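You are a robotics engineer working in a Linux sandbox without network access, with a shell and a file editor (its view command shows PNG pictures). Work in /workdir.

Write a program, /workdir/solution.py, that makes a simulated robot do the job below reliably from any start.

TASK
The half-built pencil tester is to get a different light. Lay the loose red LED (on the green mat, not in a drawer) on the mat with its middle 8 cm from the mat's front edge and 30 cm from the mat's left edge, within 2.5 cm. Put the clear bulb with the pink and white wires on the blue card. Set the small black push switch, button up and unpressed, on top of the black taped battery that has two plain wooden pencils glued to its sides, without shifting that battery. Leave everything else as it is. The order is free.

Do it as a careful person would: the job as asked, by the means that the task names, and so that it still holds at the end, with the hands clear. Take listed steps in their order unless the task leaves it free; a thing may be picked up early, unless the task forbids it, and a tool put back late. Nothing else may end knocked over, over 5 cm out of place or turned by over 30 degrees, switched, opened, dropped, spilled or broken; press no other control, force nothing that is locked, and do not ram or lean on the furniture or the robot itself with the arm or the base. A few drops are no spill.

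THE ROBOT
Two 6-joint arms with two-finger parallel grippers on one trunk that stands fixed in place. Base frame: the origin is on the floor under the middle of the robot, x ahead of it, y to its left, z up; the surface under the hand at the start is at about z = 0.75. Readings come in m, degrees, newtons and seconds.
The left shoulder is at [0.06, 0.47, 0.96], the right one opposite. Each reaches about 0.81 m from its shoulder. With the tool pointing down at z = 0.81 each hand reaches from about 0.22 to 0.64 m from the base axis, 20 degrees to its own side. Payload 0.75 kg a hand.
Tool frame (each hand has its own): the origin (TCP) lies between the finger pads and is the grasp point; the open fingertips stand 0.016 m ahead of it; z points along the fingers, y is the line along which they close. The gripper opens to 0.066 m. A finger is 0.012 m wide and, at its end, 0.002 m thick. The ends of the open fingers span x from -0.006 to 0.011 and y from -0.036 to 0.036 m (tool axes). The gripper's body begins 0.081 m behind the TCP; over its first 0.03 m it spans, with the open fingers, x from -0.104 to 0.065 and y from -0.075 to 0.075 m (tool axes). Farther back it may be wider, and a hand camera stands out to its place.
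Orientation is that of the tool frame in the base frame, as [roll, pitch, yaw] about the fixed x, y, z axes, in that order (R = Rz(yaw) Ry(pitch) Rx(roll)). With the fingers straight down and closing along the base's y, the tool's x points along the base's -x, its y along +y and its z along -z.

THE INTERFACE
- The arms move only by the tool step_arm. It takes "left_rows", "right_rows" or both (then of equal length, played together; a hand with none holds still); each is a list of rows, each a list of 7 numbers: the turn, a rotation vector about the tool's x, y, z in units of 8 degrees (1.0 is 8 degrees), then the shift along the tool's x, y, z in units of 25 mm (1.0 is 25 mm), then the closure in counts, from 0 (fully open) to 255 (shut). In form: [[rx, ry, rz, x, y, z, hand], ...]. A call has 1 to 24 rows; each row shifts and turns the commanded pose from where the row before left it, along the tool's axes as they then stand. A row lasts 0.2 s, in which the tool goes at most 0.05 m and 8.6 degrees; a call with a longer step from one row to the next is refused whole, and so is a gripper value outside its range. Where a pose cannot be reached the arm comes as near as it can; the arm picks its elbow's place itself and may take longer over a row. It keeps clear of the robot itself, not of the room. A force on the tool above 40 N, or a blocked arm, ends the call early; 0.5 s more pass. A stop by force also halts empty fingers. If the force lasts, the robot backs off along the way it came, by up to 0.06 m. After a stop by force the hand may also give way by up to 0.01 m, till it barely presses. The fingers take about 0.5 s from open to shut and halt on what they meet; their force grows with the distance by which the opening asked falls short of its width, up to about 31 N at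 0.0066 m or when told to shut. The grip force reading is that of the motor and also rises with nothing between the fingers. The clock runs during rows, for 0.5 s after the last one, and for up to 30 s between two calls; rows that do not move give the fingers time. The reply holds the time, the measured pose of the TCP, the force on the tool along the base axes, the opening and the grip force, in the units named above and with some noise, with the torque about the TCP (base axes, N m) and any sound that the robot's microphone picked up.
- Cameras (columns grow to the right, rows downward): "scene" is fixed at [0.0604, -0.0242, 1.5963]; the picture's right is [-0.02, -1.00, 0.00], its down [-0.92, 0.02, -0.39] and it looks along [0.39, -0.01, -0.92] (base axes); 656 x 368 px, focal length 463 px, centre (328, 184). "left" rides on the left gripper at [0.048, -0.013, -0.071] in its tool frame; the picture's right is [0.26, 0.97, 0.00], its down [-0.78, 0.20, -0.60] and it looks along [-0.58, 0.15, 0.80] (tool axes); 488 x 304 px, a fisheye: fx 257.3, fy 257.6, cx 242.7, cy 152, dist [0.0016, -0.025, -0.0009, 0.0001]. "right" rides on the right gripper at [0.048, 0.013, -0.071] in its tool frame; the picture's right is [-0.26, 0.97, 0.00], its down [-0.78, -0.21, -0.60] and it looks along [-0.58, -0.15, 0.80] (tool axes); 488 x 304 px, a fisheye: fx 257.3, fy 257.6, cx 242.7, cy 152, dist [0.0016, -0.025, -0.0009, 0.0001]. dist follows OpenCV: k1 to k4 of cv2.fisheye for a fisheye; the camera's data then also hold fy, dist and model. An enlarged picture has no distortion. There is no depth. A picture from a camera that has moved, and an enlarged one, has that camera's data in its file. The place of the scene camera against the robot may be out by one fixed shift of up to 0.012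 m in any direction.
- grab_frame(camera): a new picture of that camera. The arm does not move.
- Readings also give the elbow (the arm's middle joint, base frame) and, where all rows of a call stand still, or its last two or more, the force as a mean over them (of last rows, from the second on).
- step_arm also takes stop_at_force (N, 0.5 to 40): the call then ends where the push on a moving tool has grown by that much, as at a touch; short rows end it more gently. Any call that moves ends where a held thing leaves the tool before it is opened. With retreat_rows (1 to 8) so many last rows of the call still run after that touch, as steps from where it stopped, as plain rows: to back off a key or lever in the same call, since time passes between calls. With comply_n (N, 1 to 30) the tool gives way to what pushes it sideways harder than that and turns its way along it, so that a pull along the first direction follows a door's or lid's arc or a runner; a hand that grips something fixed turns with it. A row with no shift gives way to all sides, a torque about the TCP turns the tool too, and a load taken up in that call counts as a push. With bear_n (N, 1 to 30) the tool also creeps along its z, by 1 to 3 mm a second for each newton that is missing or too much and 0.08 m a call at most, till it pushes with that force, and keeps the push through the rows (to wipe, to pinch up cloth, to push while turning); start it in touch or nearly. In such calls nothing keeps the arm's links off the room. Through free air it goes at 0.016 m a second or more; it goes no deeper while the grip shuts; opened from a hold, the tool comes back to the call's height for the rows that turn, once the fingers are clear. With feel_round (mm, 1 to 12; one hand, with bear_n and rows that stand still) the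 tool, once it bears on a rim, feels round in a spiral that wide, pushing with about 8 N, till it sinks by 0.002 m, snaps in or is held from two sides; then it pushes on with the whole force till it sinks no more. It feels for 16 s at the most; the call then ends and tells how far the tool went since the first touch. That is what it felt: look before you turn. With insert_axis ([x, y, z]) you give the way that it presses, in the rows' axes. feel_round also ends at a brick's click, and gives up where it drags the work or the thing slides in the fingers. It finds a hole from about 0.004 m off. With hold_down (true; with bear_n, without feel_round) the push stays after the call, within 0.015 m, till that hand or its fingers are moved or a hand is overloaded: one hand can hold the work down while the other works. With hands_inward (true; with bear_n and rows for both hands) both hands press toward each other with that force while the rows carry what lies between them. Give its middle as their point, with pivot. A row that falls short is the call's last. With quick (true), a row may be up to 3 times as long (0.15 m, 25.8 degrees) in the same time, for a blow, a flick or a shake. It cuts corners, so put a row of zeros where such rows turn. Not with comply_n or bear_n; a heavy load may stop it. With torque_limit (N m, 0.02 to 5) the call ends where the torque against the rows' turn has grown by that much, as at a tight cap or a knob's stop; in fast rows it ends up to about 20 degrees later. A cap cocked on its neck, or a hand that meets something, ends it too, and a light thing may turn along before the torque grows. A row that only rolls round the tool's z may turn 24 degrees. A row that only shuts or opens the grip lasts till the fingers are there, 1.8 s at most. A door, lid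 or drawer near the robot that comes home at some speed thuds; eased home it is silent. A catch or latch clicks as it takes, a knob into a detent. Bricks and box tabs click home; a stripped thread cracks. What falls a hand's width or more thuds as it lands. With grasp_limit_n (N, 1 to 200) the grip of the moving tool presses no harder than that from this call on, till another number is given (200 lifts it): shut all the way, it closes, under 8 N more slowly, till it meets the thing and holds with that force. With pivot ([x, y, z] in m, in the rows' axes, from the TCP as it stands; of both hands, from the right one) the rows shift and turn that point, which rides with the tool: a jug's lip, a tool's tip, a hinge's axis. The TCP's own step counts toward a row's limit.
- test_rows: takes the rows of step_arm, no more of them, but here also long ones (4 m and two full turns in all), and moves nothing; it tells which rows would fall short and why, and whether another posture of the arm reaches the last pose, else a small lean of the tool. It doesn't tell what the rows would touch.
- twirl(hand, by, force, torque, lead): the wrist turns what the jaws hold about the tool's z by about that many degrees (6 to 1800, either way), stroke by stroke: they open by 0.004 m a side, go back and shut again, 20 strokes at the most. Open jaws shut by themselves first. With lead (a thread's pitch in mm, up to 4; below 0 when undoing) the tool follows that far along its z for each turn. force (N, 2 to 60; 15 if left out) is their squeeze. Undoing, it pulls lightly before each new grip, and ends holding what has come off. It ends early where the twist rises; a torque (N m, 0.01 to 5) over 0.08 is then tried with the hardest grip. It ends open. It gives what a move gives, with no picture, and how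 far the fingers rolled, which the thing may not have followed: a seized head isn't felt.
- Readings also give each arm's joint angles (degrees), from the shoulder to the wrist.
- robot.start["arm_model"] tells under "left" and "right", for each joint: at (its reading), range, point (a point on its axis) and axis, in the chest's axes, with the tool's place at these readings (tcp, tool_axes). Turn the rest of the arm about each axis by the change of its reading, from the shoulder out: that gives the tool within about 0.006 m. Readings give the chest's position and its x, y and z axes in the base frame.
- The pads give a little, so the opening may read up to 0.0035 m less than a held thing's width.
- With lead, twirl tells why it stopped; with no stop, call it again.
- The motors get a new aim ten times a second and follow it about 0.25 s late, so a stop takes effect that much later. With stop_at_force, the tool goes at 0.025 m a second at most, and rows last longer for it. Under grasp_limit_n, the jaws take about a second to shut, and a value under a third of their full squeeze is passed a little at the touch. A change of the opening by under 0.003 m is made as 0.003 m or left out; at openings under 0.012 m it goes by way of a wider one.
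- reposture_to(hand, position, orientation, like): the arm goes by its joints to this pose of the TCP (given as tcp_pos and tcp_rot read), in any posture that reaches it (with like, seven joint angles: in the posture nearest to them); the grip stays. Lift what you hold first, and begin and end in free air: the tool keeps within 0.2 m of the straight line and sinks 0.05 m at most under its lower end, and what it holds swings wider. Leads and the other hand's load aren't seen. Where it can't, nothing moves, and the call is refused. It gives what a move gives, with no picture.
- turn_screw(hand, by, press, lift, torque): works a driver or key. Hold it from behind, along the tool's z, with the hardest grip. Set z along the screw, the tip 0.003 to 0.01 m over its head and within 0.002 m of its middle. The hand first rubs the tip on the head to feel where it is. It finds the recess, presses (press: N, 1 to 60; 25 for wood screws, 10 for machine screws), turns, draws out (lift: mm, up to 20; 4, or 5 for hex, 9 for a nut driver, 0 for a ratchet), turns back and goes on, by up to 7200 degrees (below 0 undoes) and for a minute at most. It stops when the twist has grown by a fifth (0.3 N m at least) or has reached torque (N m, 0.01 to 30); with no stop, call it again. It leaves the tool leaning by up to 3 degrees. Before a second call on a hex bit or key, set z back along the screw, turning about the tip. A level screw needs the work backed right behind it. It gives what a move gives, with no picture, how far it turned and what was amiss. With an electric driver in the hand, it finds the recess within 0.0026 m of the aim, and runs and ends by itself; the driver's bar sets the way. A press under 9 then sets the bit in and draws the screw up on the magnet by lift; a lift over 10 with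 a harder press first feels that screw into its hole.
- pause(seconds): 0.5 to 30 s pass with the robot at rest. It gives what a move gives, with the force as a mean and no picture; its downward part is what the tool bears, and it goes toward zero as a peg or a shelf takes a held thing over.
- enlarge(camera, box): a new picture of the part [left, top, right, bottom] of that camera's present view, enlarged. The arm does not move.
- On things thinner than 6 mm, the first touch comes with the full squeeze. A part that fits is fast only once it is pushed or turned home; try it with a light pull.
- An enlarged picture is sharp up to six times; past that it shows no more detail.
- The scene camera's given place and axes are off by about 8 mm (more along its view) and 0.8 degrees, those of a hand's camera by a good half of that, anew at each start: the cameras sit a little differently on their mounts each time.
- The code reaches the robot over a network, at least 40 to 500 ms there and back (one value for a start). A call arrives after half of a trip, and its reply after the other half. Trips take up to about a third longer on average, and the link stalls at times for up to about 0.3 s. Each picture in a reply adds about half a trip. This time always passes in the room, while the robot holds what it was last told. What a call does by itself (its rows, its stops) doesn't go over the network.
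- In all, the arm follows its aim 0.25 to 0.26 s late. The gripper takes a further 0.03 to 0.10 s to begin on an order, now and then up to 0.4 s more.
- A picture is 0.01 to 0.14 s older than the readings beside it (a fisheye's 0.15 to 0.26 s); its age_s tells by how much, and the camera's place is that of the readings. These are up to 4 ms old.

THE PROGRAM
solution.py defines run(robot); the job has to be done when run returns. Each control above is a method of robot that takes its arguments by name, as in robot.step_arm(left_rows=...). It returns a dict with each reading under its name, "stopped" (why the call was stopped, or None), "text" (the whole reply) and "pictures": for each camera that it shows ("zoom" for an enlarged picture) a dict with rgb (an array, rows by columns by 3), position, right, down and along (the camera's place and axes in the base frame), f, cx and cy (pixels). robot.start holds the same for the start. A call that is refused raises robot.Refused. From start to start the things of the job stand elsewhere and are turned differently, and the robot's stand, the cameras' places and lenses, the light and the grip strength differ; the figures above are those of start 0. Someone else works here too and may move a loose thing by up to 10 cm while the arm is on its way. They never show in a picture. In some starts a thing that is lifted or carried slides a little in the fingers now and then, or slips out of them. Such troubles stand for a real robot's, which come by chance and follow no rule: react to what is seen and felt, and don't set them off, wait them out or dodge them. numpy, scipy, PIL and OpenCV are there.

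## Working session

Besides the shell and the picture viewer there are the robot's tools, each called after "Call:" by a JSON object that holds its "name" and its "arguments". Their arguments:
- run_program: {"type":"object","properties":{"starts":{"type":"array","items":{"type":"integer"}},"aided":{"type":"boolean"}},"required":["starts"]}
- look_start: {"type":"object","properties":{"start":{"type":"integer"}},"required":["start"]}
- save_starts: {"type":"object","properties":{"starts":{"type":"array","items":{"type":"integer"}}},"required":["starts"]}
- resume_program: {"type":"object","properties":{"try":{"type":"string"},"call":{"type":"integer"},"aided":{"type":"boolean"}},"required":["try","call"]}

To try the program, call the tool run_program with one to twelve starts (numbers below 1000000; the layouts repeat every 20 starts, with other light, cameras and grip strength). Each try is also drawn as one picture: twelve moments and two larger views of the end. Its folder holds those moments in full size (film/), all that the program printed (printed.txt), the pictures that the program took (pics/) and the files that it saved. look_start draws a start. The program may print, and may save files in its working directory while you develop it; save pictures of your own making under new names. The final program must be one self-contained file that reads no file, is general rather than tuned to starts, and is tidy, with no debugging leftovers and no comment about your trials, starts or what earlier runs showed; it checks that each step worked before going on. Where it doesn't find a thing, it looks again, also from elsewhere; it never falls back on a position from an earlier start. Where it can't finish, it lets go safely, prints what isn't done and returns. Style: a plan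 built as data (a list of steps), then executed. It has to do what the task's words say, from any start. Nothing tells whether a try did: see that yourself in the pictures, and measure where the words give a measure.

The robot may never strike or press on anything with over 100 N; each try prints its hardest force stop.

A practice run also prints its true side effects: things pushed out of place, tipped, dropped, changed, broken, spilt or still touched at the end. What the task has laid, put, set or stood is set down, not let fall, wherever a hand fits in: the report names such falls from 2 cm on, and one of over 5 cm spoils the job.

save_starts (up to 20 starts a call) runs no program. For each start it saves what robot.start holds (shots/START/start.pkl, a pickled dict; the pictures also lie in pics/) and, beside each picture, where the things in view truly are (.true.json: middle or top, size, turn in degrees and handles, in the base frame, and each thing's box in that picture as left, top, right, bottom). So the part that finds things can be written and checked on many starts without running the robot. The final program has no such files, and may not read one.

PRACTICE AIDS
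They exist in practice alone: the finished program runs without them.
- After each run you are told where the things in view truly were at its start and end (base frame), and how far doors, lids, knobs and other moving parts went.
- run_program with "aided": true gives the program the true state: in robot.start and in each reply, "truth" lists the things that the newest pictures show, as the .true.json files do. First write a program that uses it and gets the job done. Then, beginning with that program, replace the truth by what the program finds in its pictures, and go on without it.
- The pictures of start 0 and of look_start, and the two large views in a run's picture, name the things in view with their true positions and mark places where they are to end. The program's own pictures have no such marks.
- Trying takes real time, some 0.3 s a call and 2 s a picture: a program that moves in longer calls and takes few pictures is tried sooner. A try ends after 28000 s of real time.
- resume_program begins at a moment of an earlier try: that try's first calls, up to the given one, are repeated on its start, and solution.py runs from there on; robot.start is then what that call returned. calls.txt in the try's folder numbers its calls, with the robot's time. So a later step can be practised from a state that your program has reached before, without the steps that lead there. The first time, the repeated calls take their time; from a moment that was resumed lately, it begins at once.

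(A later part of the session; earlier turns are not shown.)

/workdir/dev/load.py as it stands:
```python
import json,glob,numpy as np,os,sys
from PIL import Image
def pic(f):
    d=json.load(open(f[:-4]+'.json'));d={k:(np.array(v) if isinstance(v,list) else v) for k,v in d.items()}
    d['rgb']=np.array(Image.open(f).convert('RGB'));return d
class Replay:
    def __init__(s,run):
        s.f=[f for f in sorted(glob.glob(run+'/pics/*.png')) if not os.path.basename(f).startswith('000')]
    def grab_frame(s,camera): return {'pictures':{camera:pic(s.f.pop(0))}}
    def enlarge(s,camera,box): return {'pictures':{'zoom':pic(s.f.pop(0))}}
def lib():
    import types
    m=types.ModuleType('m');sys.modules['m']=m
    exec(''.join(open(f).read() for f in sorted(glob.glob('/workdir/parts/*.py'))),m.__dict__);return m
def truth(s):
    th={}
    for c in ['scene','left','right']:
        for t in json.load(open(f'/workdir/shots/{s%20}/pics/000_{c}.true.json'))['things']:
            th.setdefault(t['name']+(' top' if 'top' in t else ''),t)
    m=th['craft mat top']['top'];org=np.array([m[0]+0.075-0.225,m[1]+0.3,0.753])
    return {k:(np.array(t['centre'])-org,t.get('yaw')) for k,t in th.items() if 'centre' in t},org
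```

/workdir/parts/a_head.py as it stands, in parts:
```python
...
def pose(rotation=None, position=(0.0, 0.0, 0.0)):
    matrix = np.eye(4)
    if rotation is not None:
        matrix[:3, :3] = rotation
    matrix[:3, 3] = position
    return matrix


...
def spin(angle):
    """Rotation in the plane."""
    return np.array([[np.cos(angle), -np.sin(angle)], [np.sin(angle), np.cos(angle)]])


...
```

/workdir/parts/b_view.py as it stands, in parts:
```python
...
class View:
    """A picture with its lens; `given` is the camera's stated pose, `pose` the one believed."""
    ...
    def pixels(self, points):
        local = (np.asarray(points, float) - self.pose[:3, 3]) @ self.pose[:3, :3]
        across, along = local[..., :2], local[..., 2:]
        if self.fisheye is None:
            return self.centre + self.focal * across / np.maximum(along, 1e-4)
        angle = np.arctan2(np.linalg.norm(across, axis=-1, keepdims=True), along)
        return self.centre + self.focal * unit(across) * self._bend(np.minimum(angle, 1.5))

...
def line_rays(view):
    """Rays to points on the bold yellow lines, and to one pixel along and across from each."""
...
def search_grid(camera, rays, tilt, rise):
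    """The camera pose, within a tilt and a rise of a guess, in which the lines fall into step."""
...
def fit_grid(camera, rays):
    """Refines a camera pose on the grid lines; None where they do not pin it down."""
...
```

View /workdir/v/a.png

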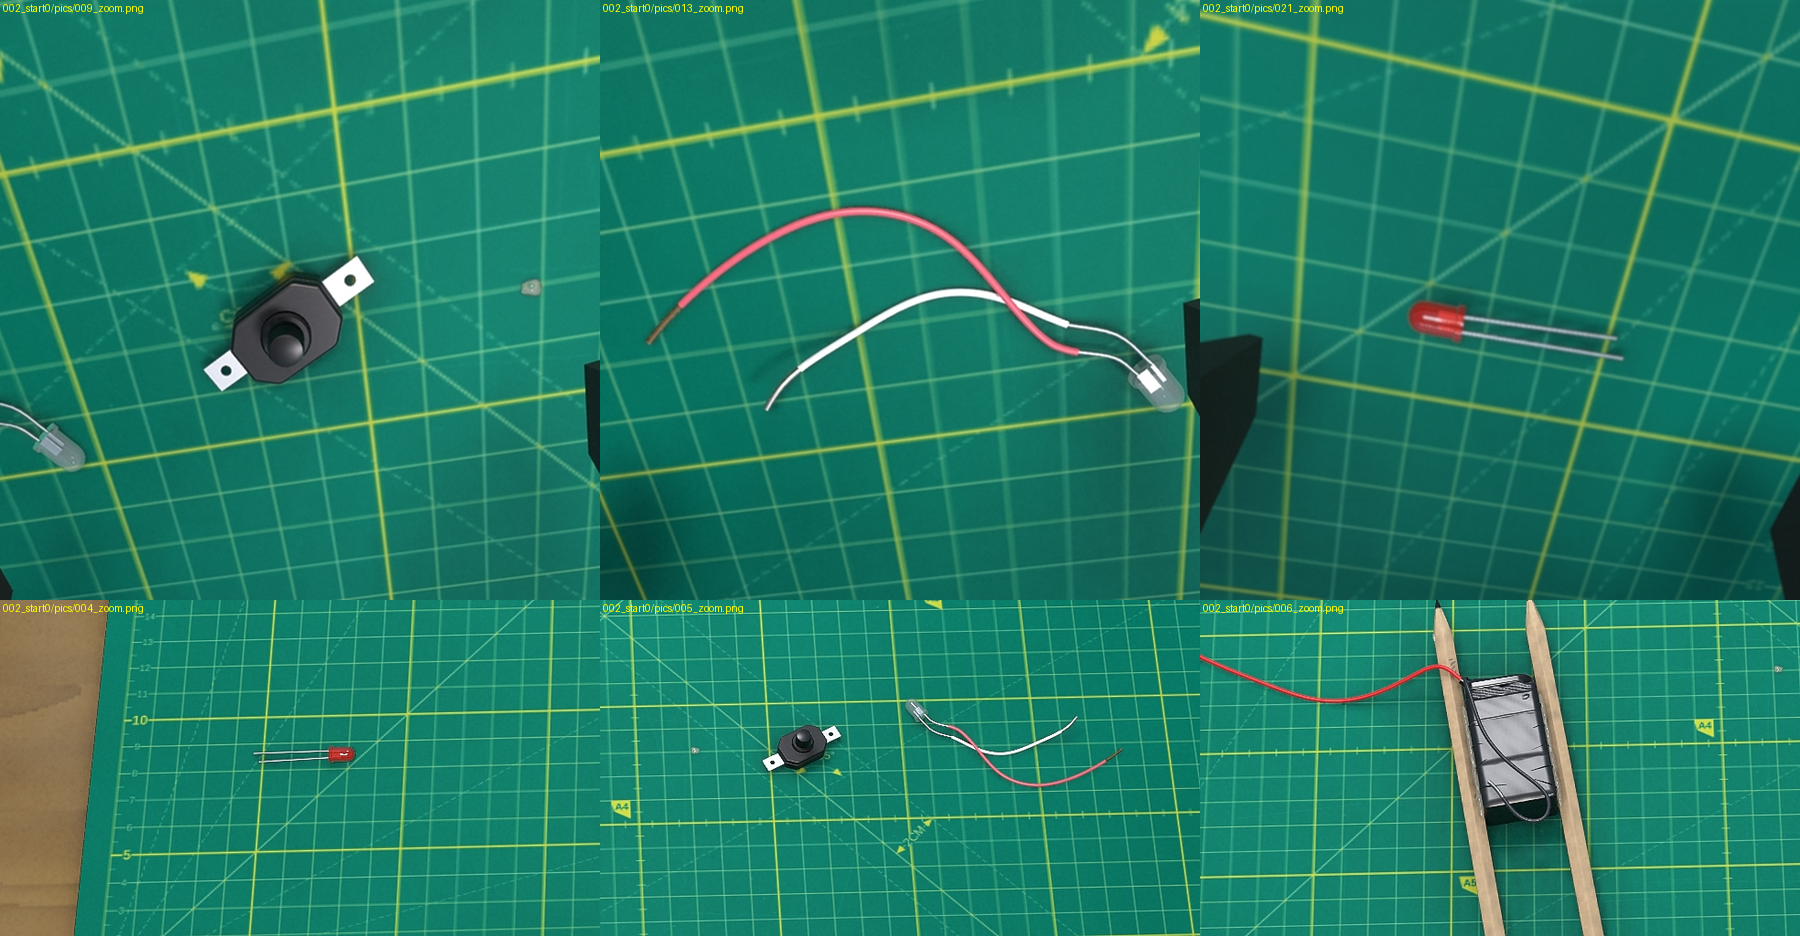

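```bash
cd /workdir && cat > dev/t5.py <<'E'
import sys,pickle;sys.path.insert(0,'dev')
from load import *
import cv2
L=lib();T,org=truth(0);P='runs/002_start0/pics/'
B=L.pose(position=-org)
def fit(f,tilt):
    v=L.View(pic(P+f));r=L.line_rays(v);v.pose=L.fit_grid(L.search_grid(B@v.given,r,np.radians(tilt),0.02),r);return v
def zoom(w,f):
    z=L.View(pic(P+f));z.pose=w.pose@np.linalg.inv(w.given)@z.given;return z
a=zoom(fit('012_right.png',9),'013_zoom.png')
c=zoom(fit('008_right.png',9),'009_zoom.png');d=zoom(fit('020_left.png',9),'021_zoom.png')
def crop(v,c,yaw,x0,x1,y0,y1,z,res=0.0001):
    X,Y=np.meshgrid(np.arange(x0,x1,res),np.arange(y1,y0,-res));p=np.stack([X,Y],-1)@L.spin(np.radians(yaw)).T+c[:2]
    im=cv2.remap(v.rgb,v.pixels(np.dstack([p,np.full_like(X,z)])).astype(np.float32),None,cv2.INTER_CUBIC)
    for x in np.arange(np.ceil(x0*100),x1*100):
        for y in np.arange(np.ceil(y0*100),y1*100): cv2.drawMarker(im,(int(round((x/100-x0)/res)),int(round((y1-y/100)/res))),(255,0,255) if x or y else (0,0,255),cv2.MARKER_CROSS,7)
    print(L.spin(-np.radians(yaw))@(v.pose[:2,3]-c[:2])/v.pose[2,3],im.shape)
    return im
print(T)
w=np.array([0.524,-0.166,0])-org;s=T['push switch'][0];l=T['led'][0]
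r1=crop(a,w,124,-0.075,0.015,-0.045,0.015,0.001,0.00007)
r2=np.hstack([crop(c,s,-63,-0.02,0.02,-0.018,0.018,0.0),crop(c,s,-63,-0.02,0.02,-0.018,0.018,0.006),crop(d,l,-90,-0.021,0.021,-0.018,0.018,0.0025)])
W=min(r1.shape[1],r2.shape[1])
Image.fromarray(np.vstack([r1[:,-W:],r2[:,:W]])).save('v/a.png');print(r1.shape,W)
E
python3 dev/t5.py
```

```text
{'push switch': (array([ 0.239, -0.372,  0.003]), -63.0), 'taped battery': (array([ 0.203, -0.232,  0.009]), -81.0), 'release card': (array([ 0.096, -0.445,  0.   ]), -90.0), 'led': (array([ 0.094, -0.075,  0.003]), -90.0), 'pencil': (array([ 0.149, -0.545,  0.003]), -2.0), 'wire': (array([ 0.231, -0.458,  0.001]), None), 'brass wool tin': (array([ 0.196, -0.631,  0.013]), -90.0), 'glued pencil': (array([ 0.186, -0.217,  0.009]), 9.0), 'craft mat': (array([ 0.225, -0.3  , -0.002]), -90.0), 'battery clip': (array([ 0.229, -0.228,  0.009]), -81.0), 'finished pencil tester': (array([0.217, 0.076, 0.009]), -15.0)}
[0.12507803 0.51588446] (858, 1286, 3)
[-0.22915419 -0.30533037] (360, 400, 3)
[-0.22915419 -0.30533037] (360, 400, 3)
[ 0.12135283 -0.42583777] (360, 420, 3)
(858, 1286, 3) 1220
```

View /workdir/v/a.png

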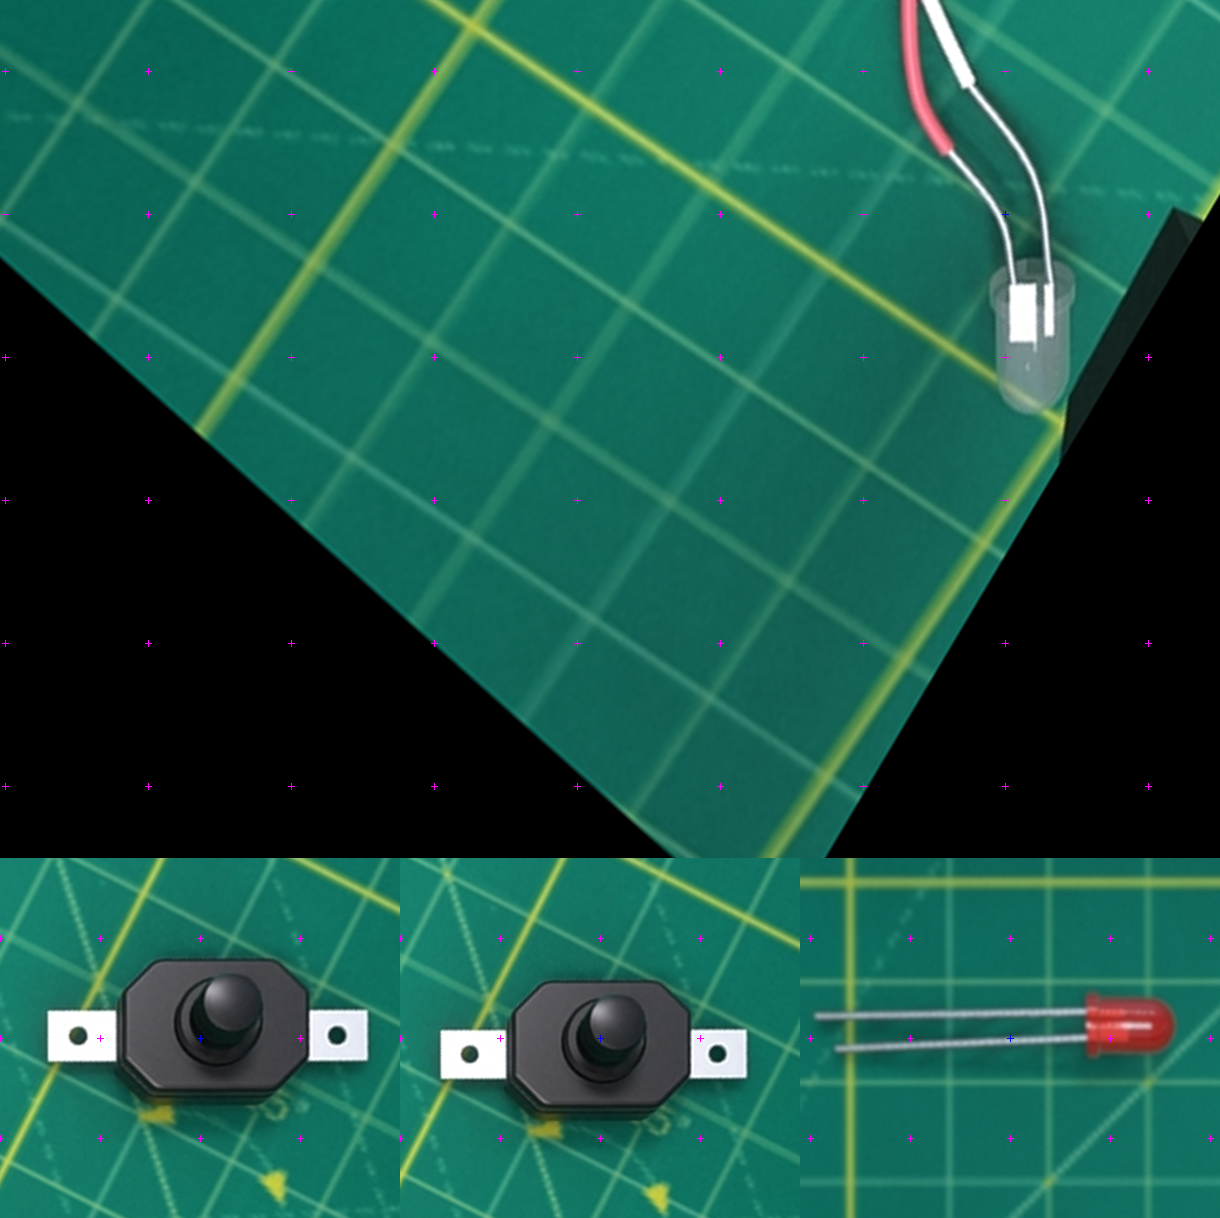

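```bash
cd /workdir && cat >> dev/t5.py <<'E'
# bulb frame
hc=w[:2]+L.spin(np.radians(124))@np.array([0.00195,-0.0087])
hc=hc+ (a.pose[:2,3]-hc)*(0.0028-0.001)/a.pose[2,3]
print('head centre',hc, hc+org[:2])
r1=crop(a,np.r_[hc,0],34,-0.085,0.012,-0.015,0.06,0.001,0.00007)
Image.fromarray(r1).save('v/a.png');print(r1.shape)
E
python3 dev/t5.py | tail -3
```

```text
head centre [ 0.25513752 -0.41494518] [ 0.52913752 -0.15994518]
[-0.57759132  0.10775   ] (1072, 1386, 3)
(1072, 1386, 3)
```

View /workdir/v/a.png

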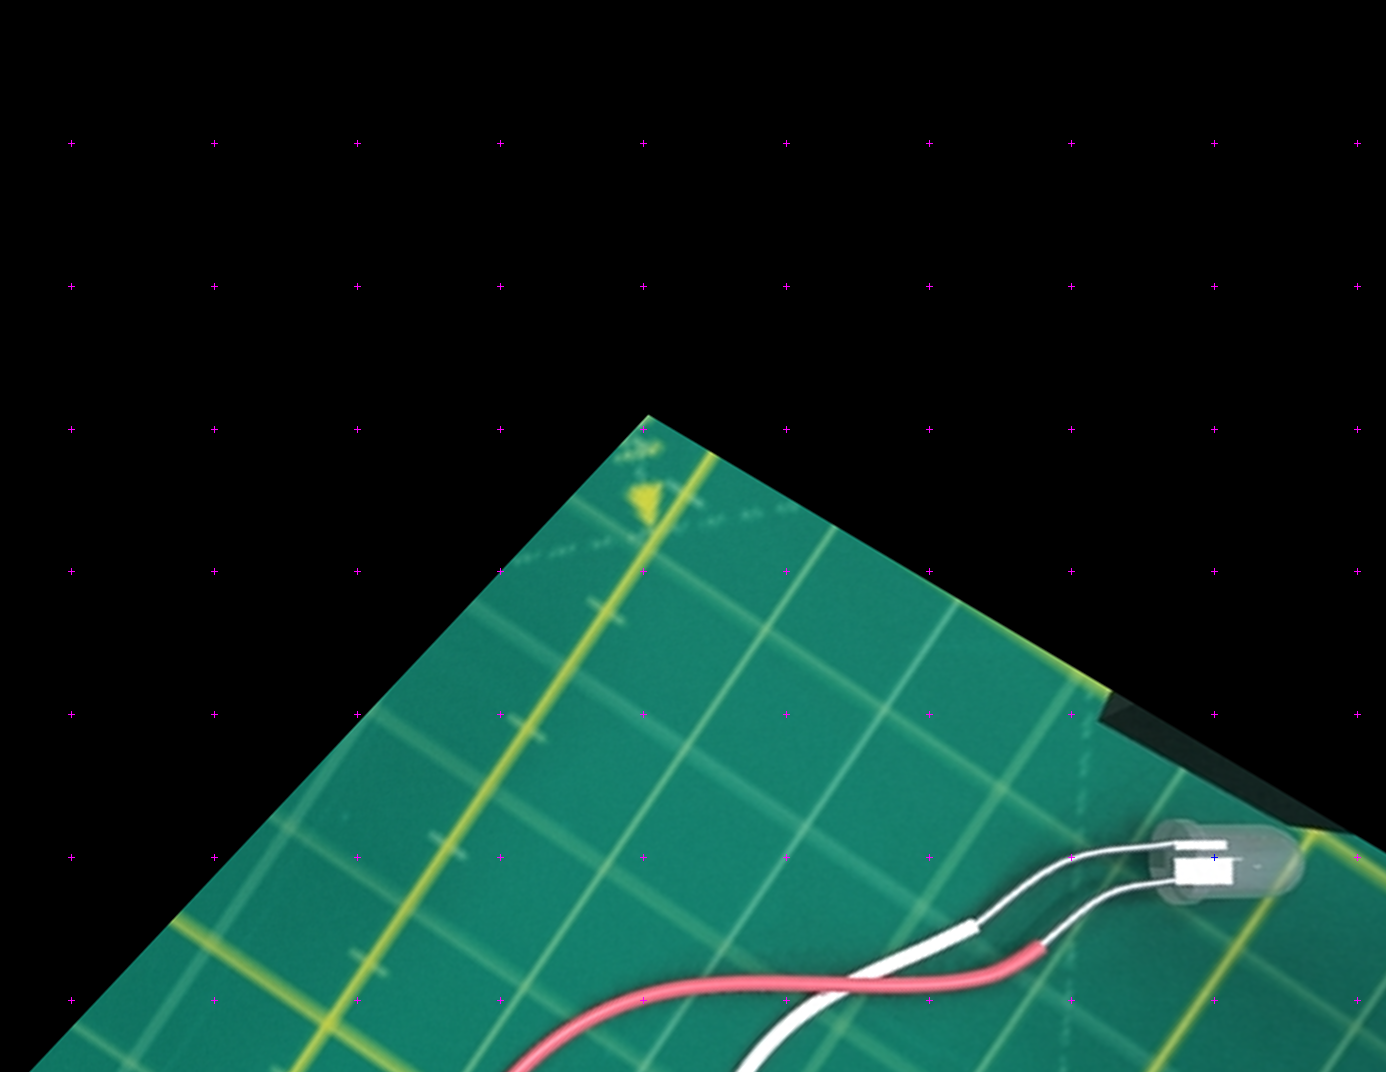

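```bash
cd /workdir && sed -i 's/34,-0.085,0.012,-0.015,0.06,0.001,0.00007/34,-0.07,0.01,-0.06,0.01,0.001,0.0001/' dev/t5.py && python3 dev/t5.py | tail -2
```

```text
[-0.57759132  0.10775   ] (700, 800, 3)
(700, 800, 3)
```

View /workdir/v/a.png

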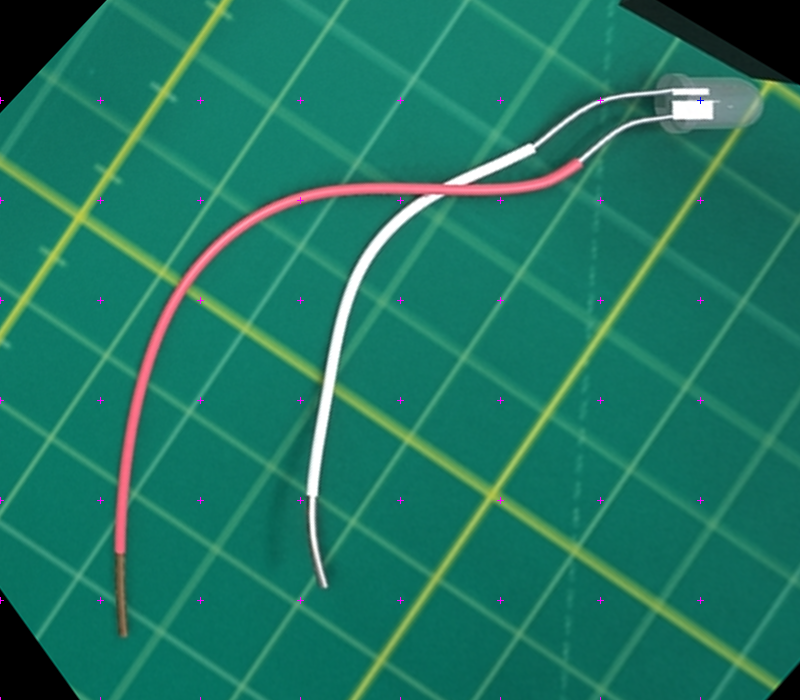

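```bash
cd /workdir && cat > dev/t6.py <<'E'
import sys,pickle;sys.path.insert(0,'dev')
from load import *
import cv2
L=lib()
st=pickle.load(open('shots/0/start.pkl','rb'));print(st['arm_model']['left'])
D=pickle.load(open('dev/tiles.pkl','rb'))
def views(s):
    out=[]
    for d in D[s]:
        v=L.View.__new__(L.View);v.__dict__=d;out.append(v)
    return out
def crop(vs,c,yaw,x0,x1,y0,y1,z,res):
    X,Y=np.meshgrid(np.arange(x0,x1,res),np.arange(y1,y0,-res));p=np.stack([X,Y],-1)@L.spin(np.radians(yaw)).T+c[:2]
    im=np.zeros((*X.shape,3),np.uint8)
    for v in vs:
        px=v.pixels(np.dstack([p,np.full_like(X,z)])).astype(np.float32);ins=((px>=1)&(px<=v.size-2)).all(-1)
        im[ins]=cv2.remap(v.rgb,px,None,cv2.INTER_CUBIC)[ins]
    for x in np.arange(np.ceil(x0*100),x1*100):
        for y in np.arange(np.ceil(y0*100),y1*100): cv2.drawMarker(im,(int(round((x/100-x0)/res)),int(round((y1-y/100)/res))),(255,0,255) if x or y else (0,0,255),cv2.MARKER_CROSS,5)
    return im
rows=[]
for s in (1,4,8):
    T,org=truth(s);c=T['taped battery'][0];print(c,T['taped battery'][1])
    rows.append(np.hstack([crop(views(s),c,9,-0.11,0.09,-0.03,0.03,0.009,0.0002),crop(views(s),c,9,-0.04,0.04,-0.03,0.03,0.018,0.0002)]))
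Image.fromarray(np.vstack(rows)).save('v/a.png')
E
python3 dev/t6.py
```

```text
{'at': [52.83, 21.5, 0.0, 67.3, 0.0, 92.0, 52.75], 'range': [[-175.0, 175.0], [-104.0, 70.0], [0.0, 0.0], [2.0, 178.0], [-175.0, 175.0], [-105.0, 126.0], [-175.0, 175.0]], 'point': [[0.06, 0.47, -0.048], [0.06, 0.47, 0.0], [0.06, 0.47, 0.0], [0.1599, 0.3382, 0.2573], [0.2807, 0.1789, 0.2615], [0.3411, 0.0992, 0.2636], [0.3402, 0.1004, 0.1588]], 'axis': [[0.0, 0.0, -1.0], [0.7969, 0.6042, 0.0], [0.0, 0.0, 0.0], [0.7969, 0.6042, 0.0], [-0.604, 0.7967, -0.0209], [0.7969, 0.6042, 0.0], [0.0085, -0.0111, 0.9999]], 'slides': [False, False, False, False, False, False, False], 'tcp': [0.3395, 0.1014, 0.0638], 'tool_axes': [[-1.0, 0.0007, 0.0077], [0.0008, 0.9999, 0.0111], [-0.0077, 0.0111, -0.9999]]}
[ 0.203 -0.232  0.009] -81.0
[ 0.203 -0.232  0.009] -81.0
[ 0.203 -0.232  0.009] -81.0
```

View /workdir/v/a.png

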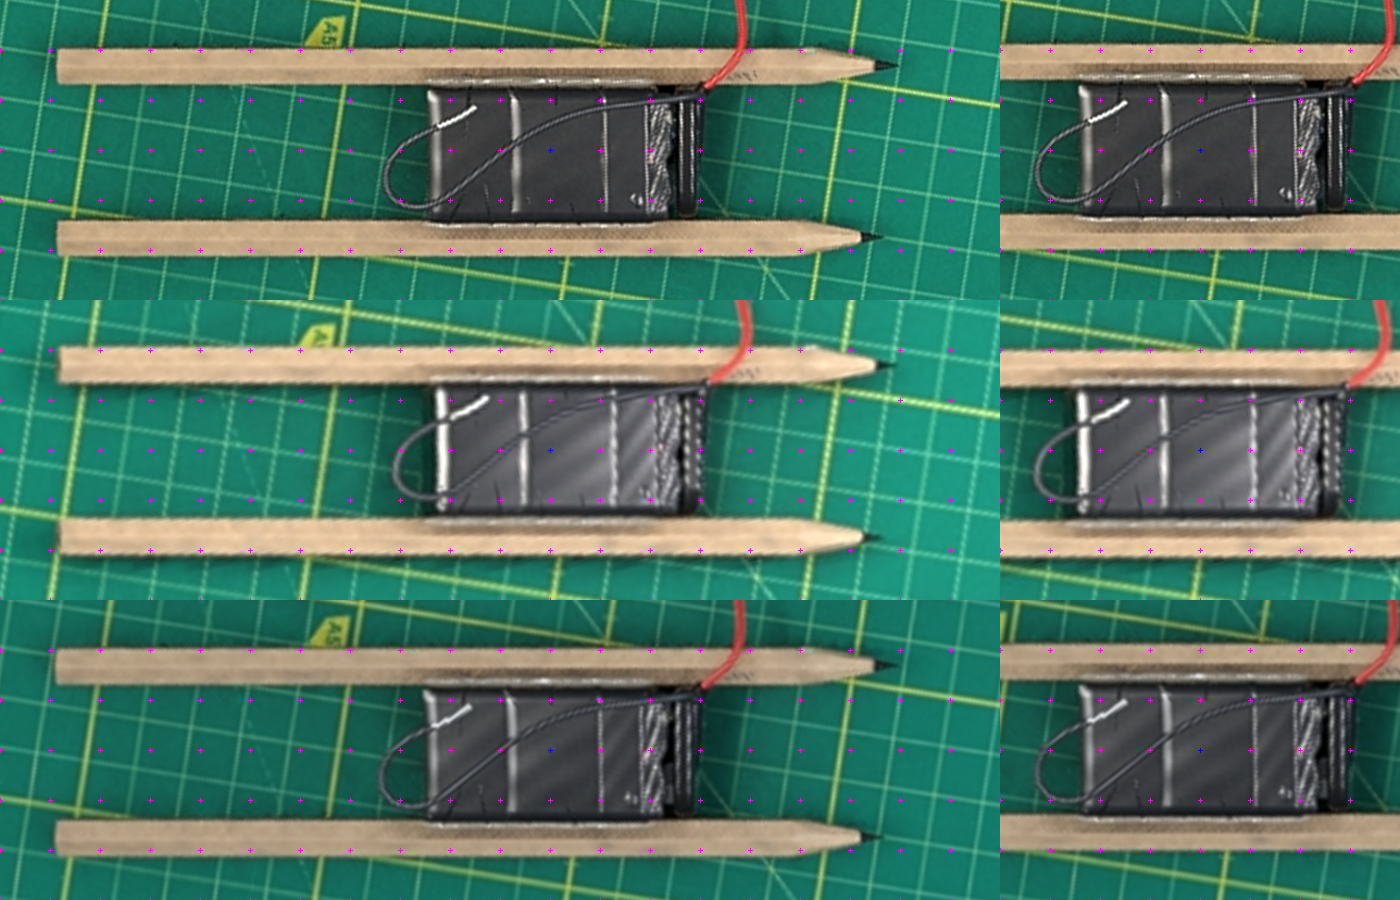

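```bash
cd /workdir && cat >> dev/load.py <<'E'
_D={}
def tiles(L,s):
    import pickle
    if not _D: _D.update(pickle.load(open('/workdir/dev/tiles.pkl','rb')))
    out=[]
    for d in _D[s]:
        v=L.View.__new__(L.View);v.__dict__=d;out.append(v)
    return out
E
cat > dev/t7.py <<'E'
import sys,pickle;sys.path.insert(0,'dev')
from load import *
import cv2
L=lib();rows=[]
for s in (1,3,4,5,6,8,9,10,15,17):
    m=L.Map(tiles(L,s));f=m.rgb.astype(np.float32);r,g,b=np.moveaxis(f,-1,0)
    M=(r+b-2*g)/(r+g+b+30)
    T,org=truth(s)
    def at(p,k=2):
        i,j=((np.array(p[:2])-m.low)/m.cell).astype(int);c=np.median(f[i-k:i+k+1,j-k:j+k+1].reshape(-1,3),0);return c.astype(int).tolist(),round(float((c[0]+c[2]-2*c[1])/(c.sum()+30)),2)
    print(s,'mat',np.median(f[m.seen],0),np.percentile(M[m.seen],[10,50,80,90]).round(2),'card',at(T['release card'][0],20),'pencil',at(T['glued pencil'][0]+[0.002,0,0]),'led',at(T['led'][0]+[0.001,-0.012,0]))
    if s in(3,4,6,9):
        rows.append(np.hstack([m.rgb[60:660,:1200][::-1,::-1],np.dstack([np.clip((M[60:660,:1200][::-1,::-1]+0.5)*400,0,255).astype(np.uint8)]*3)]))
Image.fromarray(np.vstack(rows)).resize((1800,1800),Image.LANCZOS).save('v/a.png')
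E
python3 dev/t7.py
```

```text
1 mat [ 23. 124.  99.] [-0.51 -0.45 -0.39 -0.31] card ([101, 136, 173], 0.0) pencil ([196, 166, 131], -0.01) led ([194, 102, 99], 0.21)
3 mat [ 17. 127. 106.] [-0.52 -0.46 -0.41 -0.32] card ([97, 139, 184], 0.01) pencil ([202, 178, 146], -0.01) led ([190, 71, 70], 0.33)
4 mat [ 28. 147. 121.] [-0.47 -0.44 -0.36 -0.29] card ([120, 161, 208], 0.01) pencil ([162, 137, 110], -0.0) led ([220, 144, 143], 0.14)
5 mat [ 25. 146. 119.] [-0.5  -0.45 -0.39 -0.31] card ([127, 167, 213], 0.01) pencil ([51, 54, 58], 0.01) led ([187, 47, 41], 0.44)
6 mat [ 20. 134. 109.] [-0.52 -0.47 -0.39 -0.32] card ([108, 149, 192], 0.0) pencil ([165, 139, 108], -0.01) led ([175, 74, 75], 0.29)
8 mat [ 21. 117.  98.] [-0.47 -0.42 -0.36 -0.29] card ([98, 134, 177], 0.02) pencil ([178, 155, 129], -0.01) led ([202, 126, 128], 0.16)
9 mat [ 21. 133. 110.] [-0.49 -0.45 -0.38 -0.32] card ([103, 144, 189], 0.01) pencil ([142, 121, 97], -0.01) led ([184, 92, 91], 0.23)
10 mat [ 23. 124. 103.] [-0.49 -0.44 -0.39 -0.29] card ([104, 139, 180], 0.01) pencil ([133, 109, 89], 0.01) led ([162, 74, 75], 0.26)
15 mat [ 19. 126. 104.] [-0.49 -0.45 -0.38 -0.31] card ([101, 138, 181], 0.01) pencil ([136, 116, 96], 0.0) led ([171, 116, 119], 0.13)
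17 mat [ 21. 127. 102.] [-0.5  -0.46 -0.38 -0.3 ] card ([101, 136, 175], 0.01) pencil ([209, 173, 137], 0.0) led ([183, 81, 79], 0.27)
```

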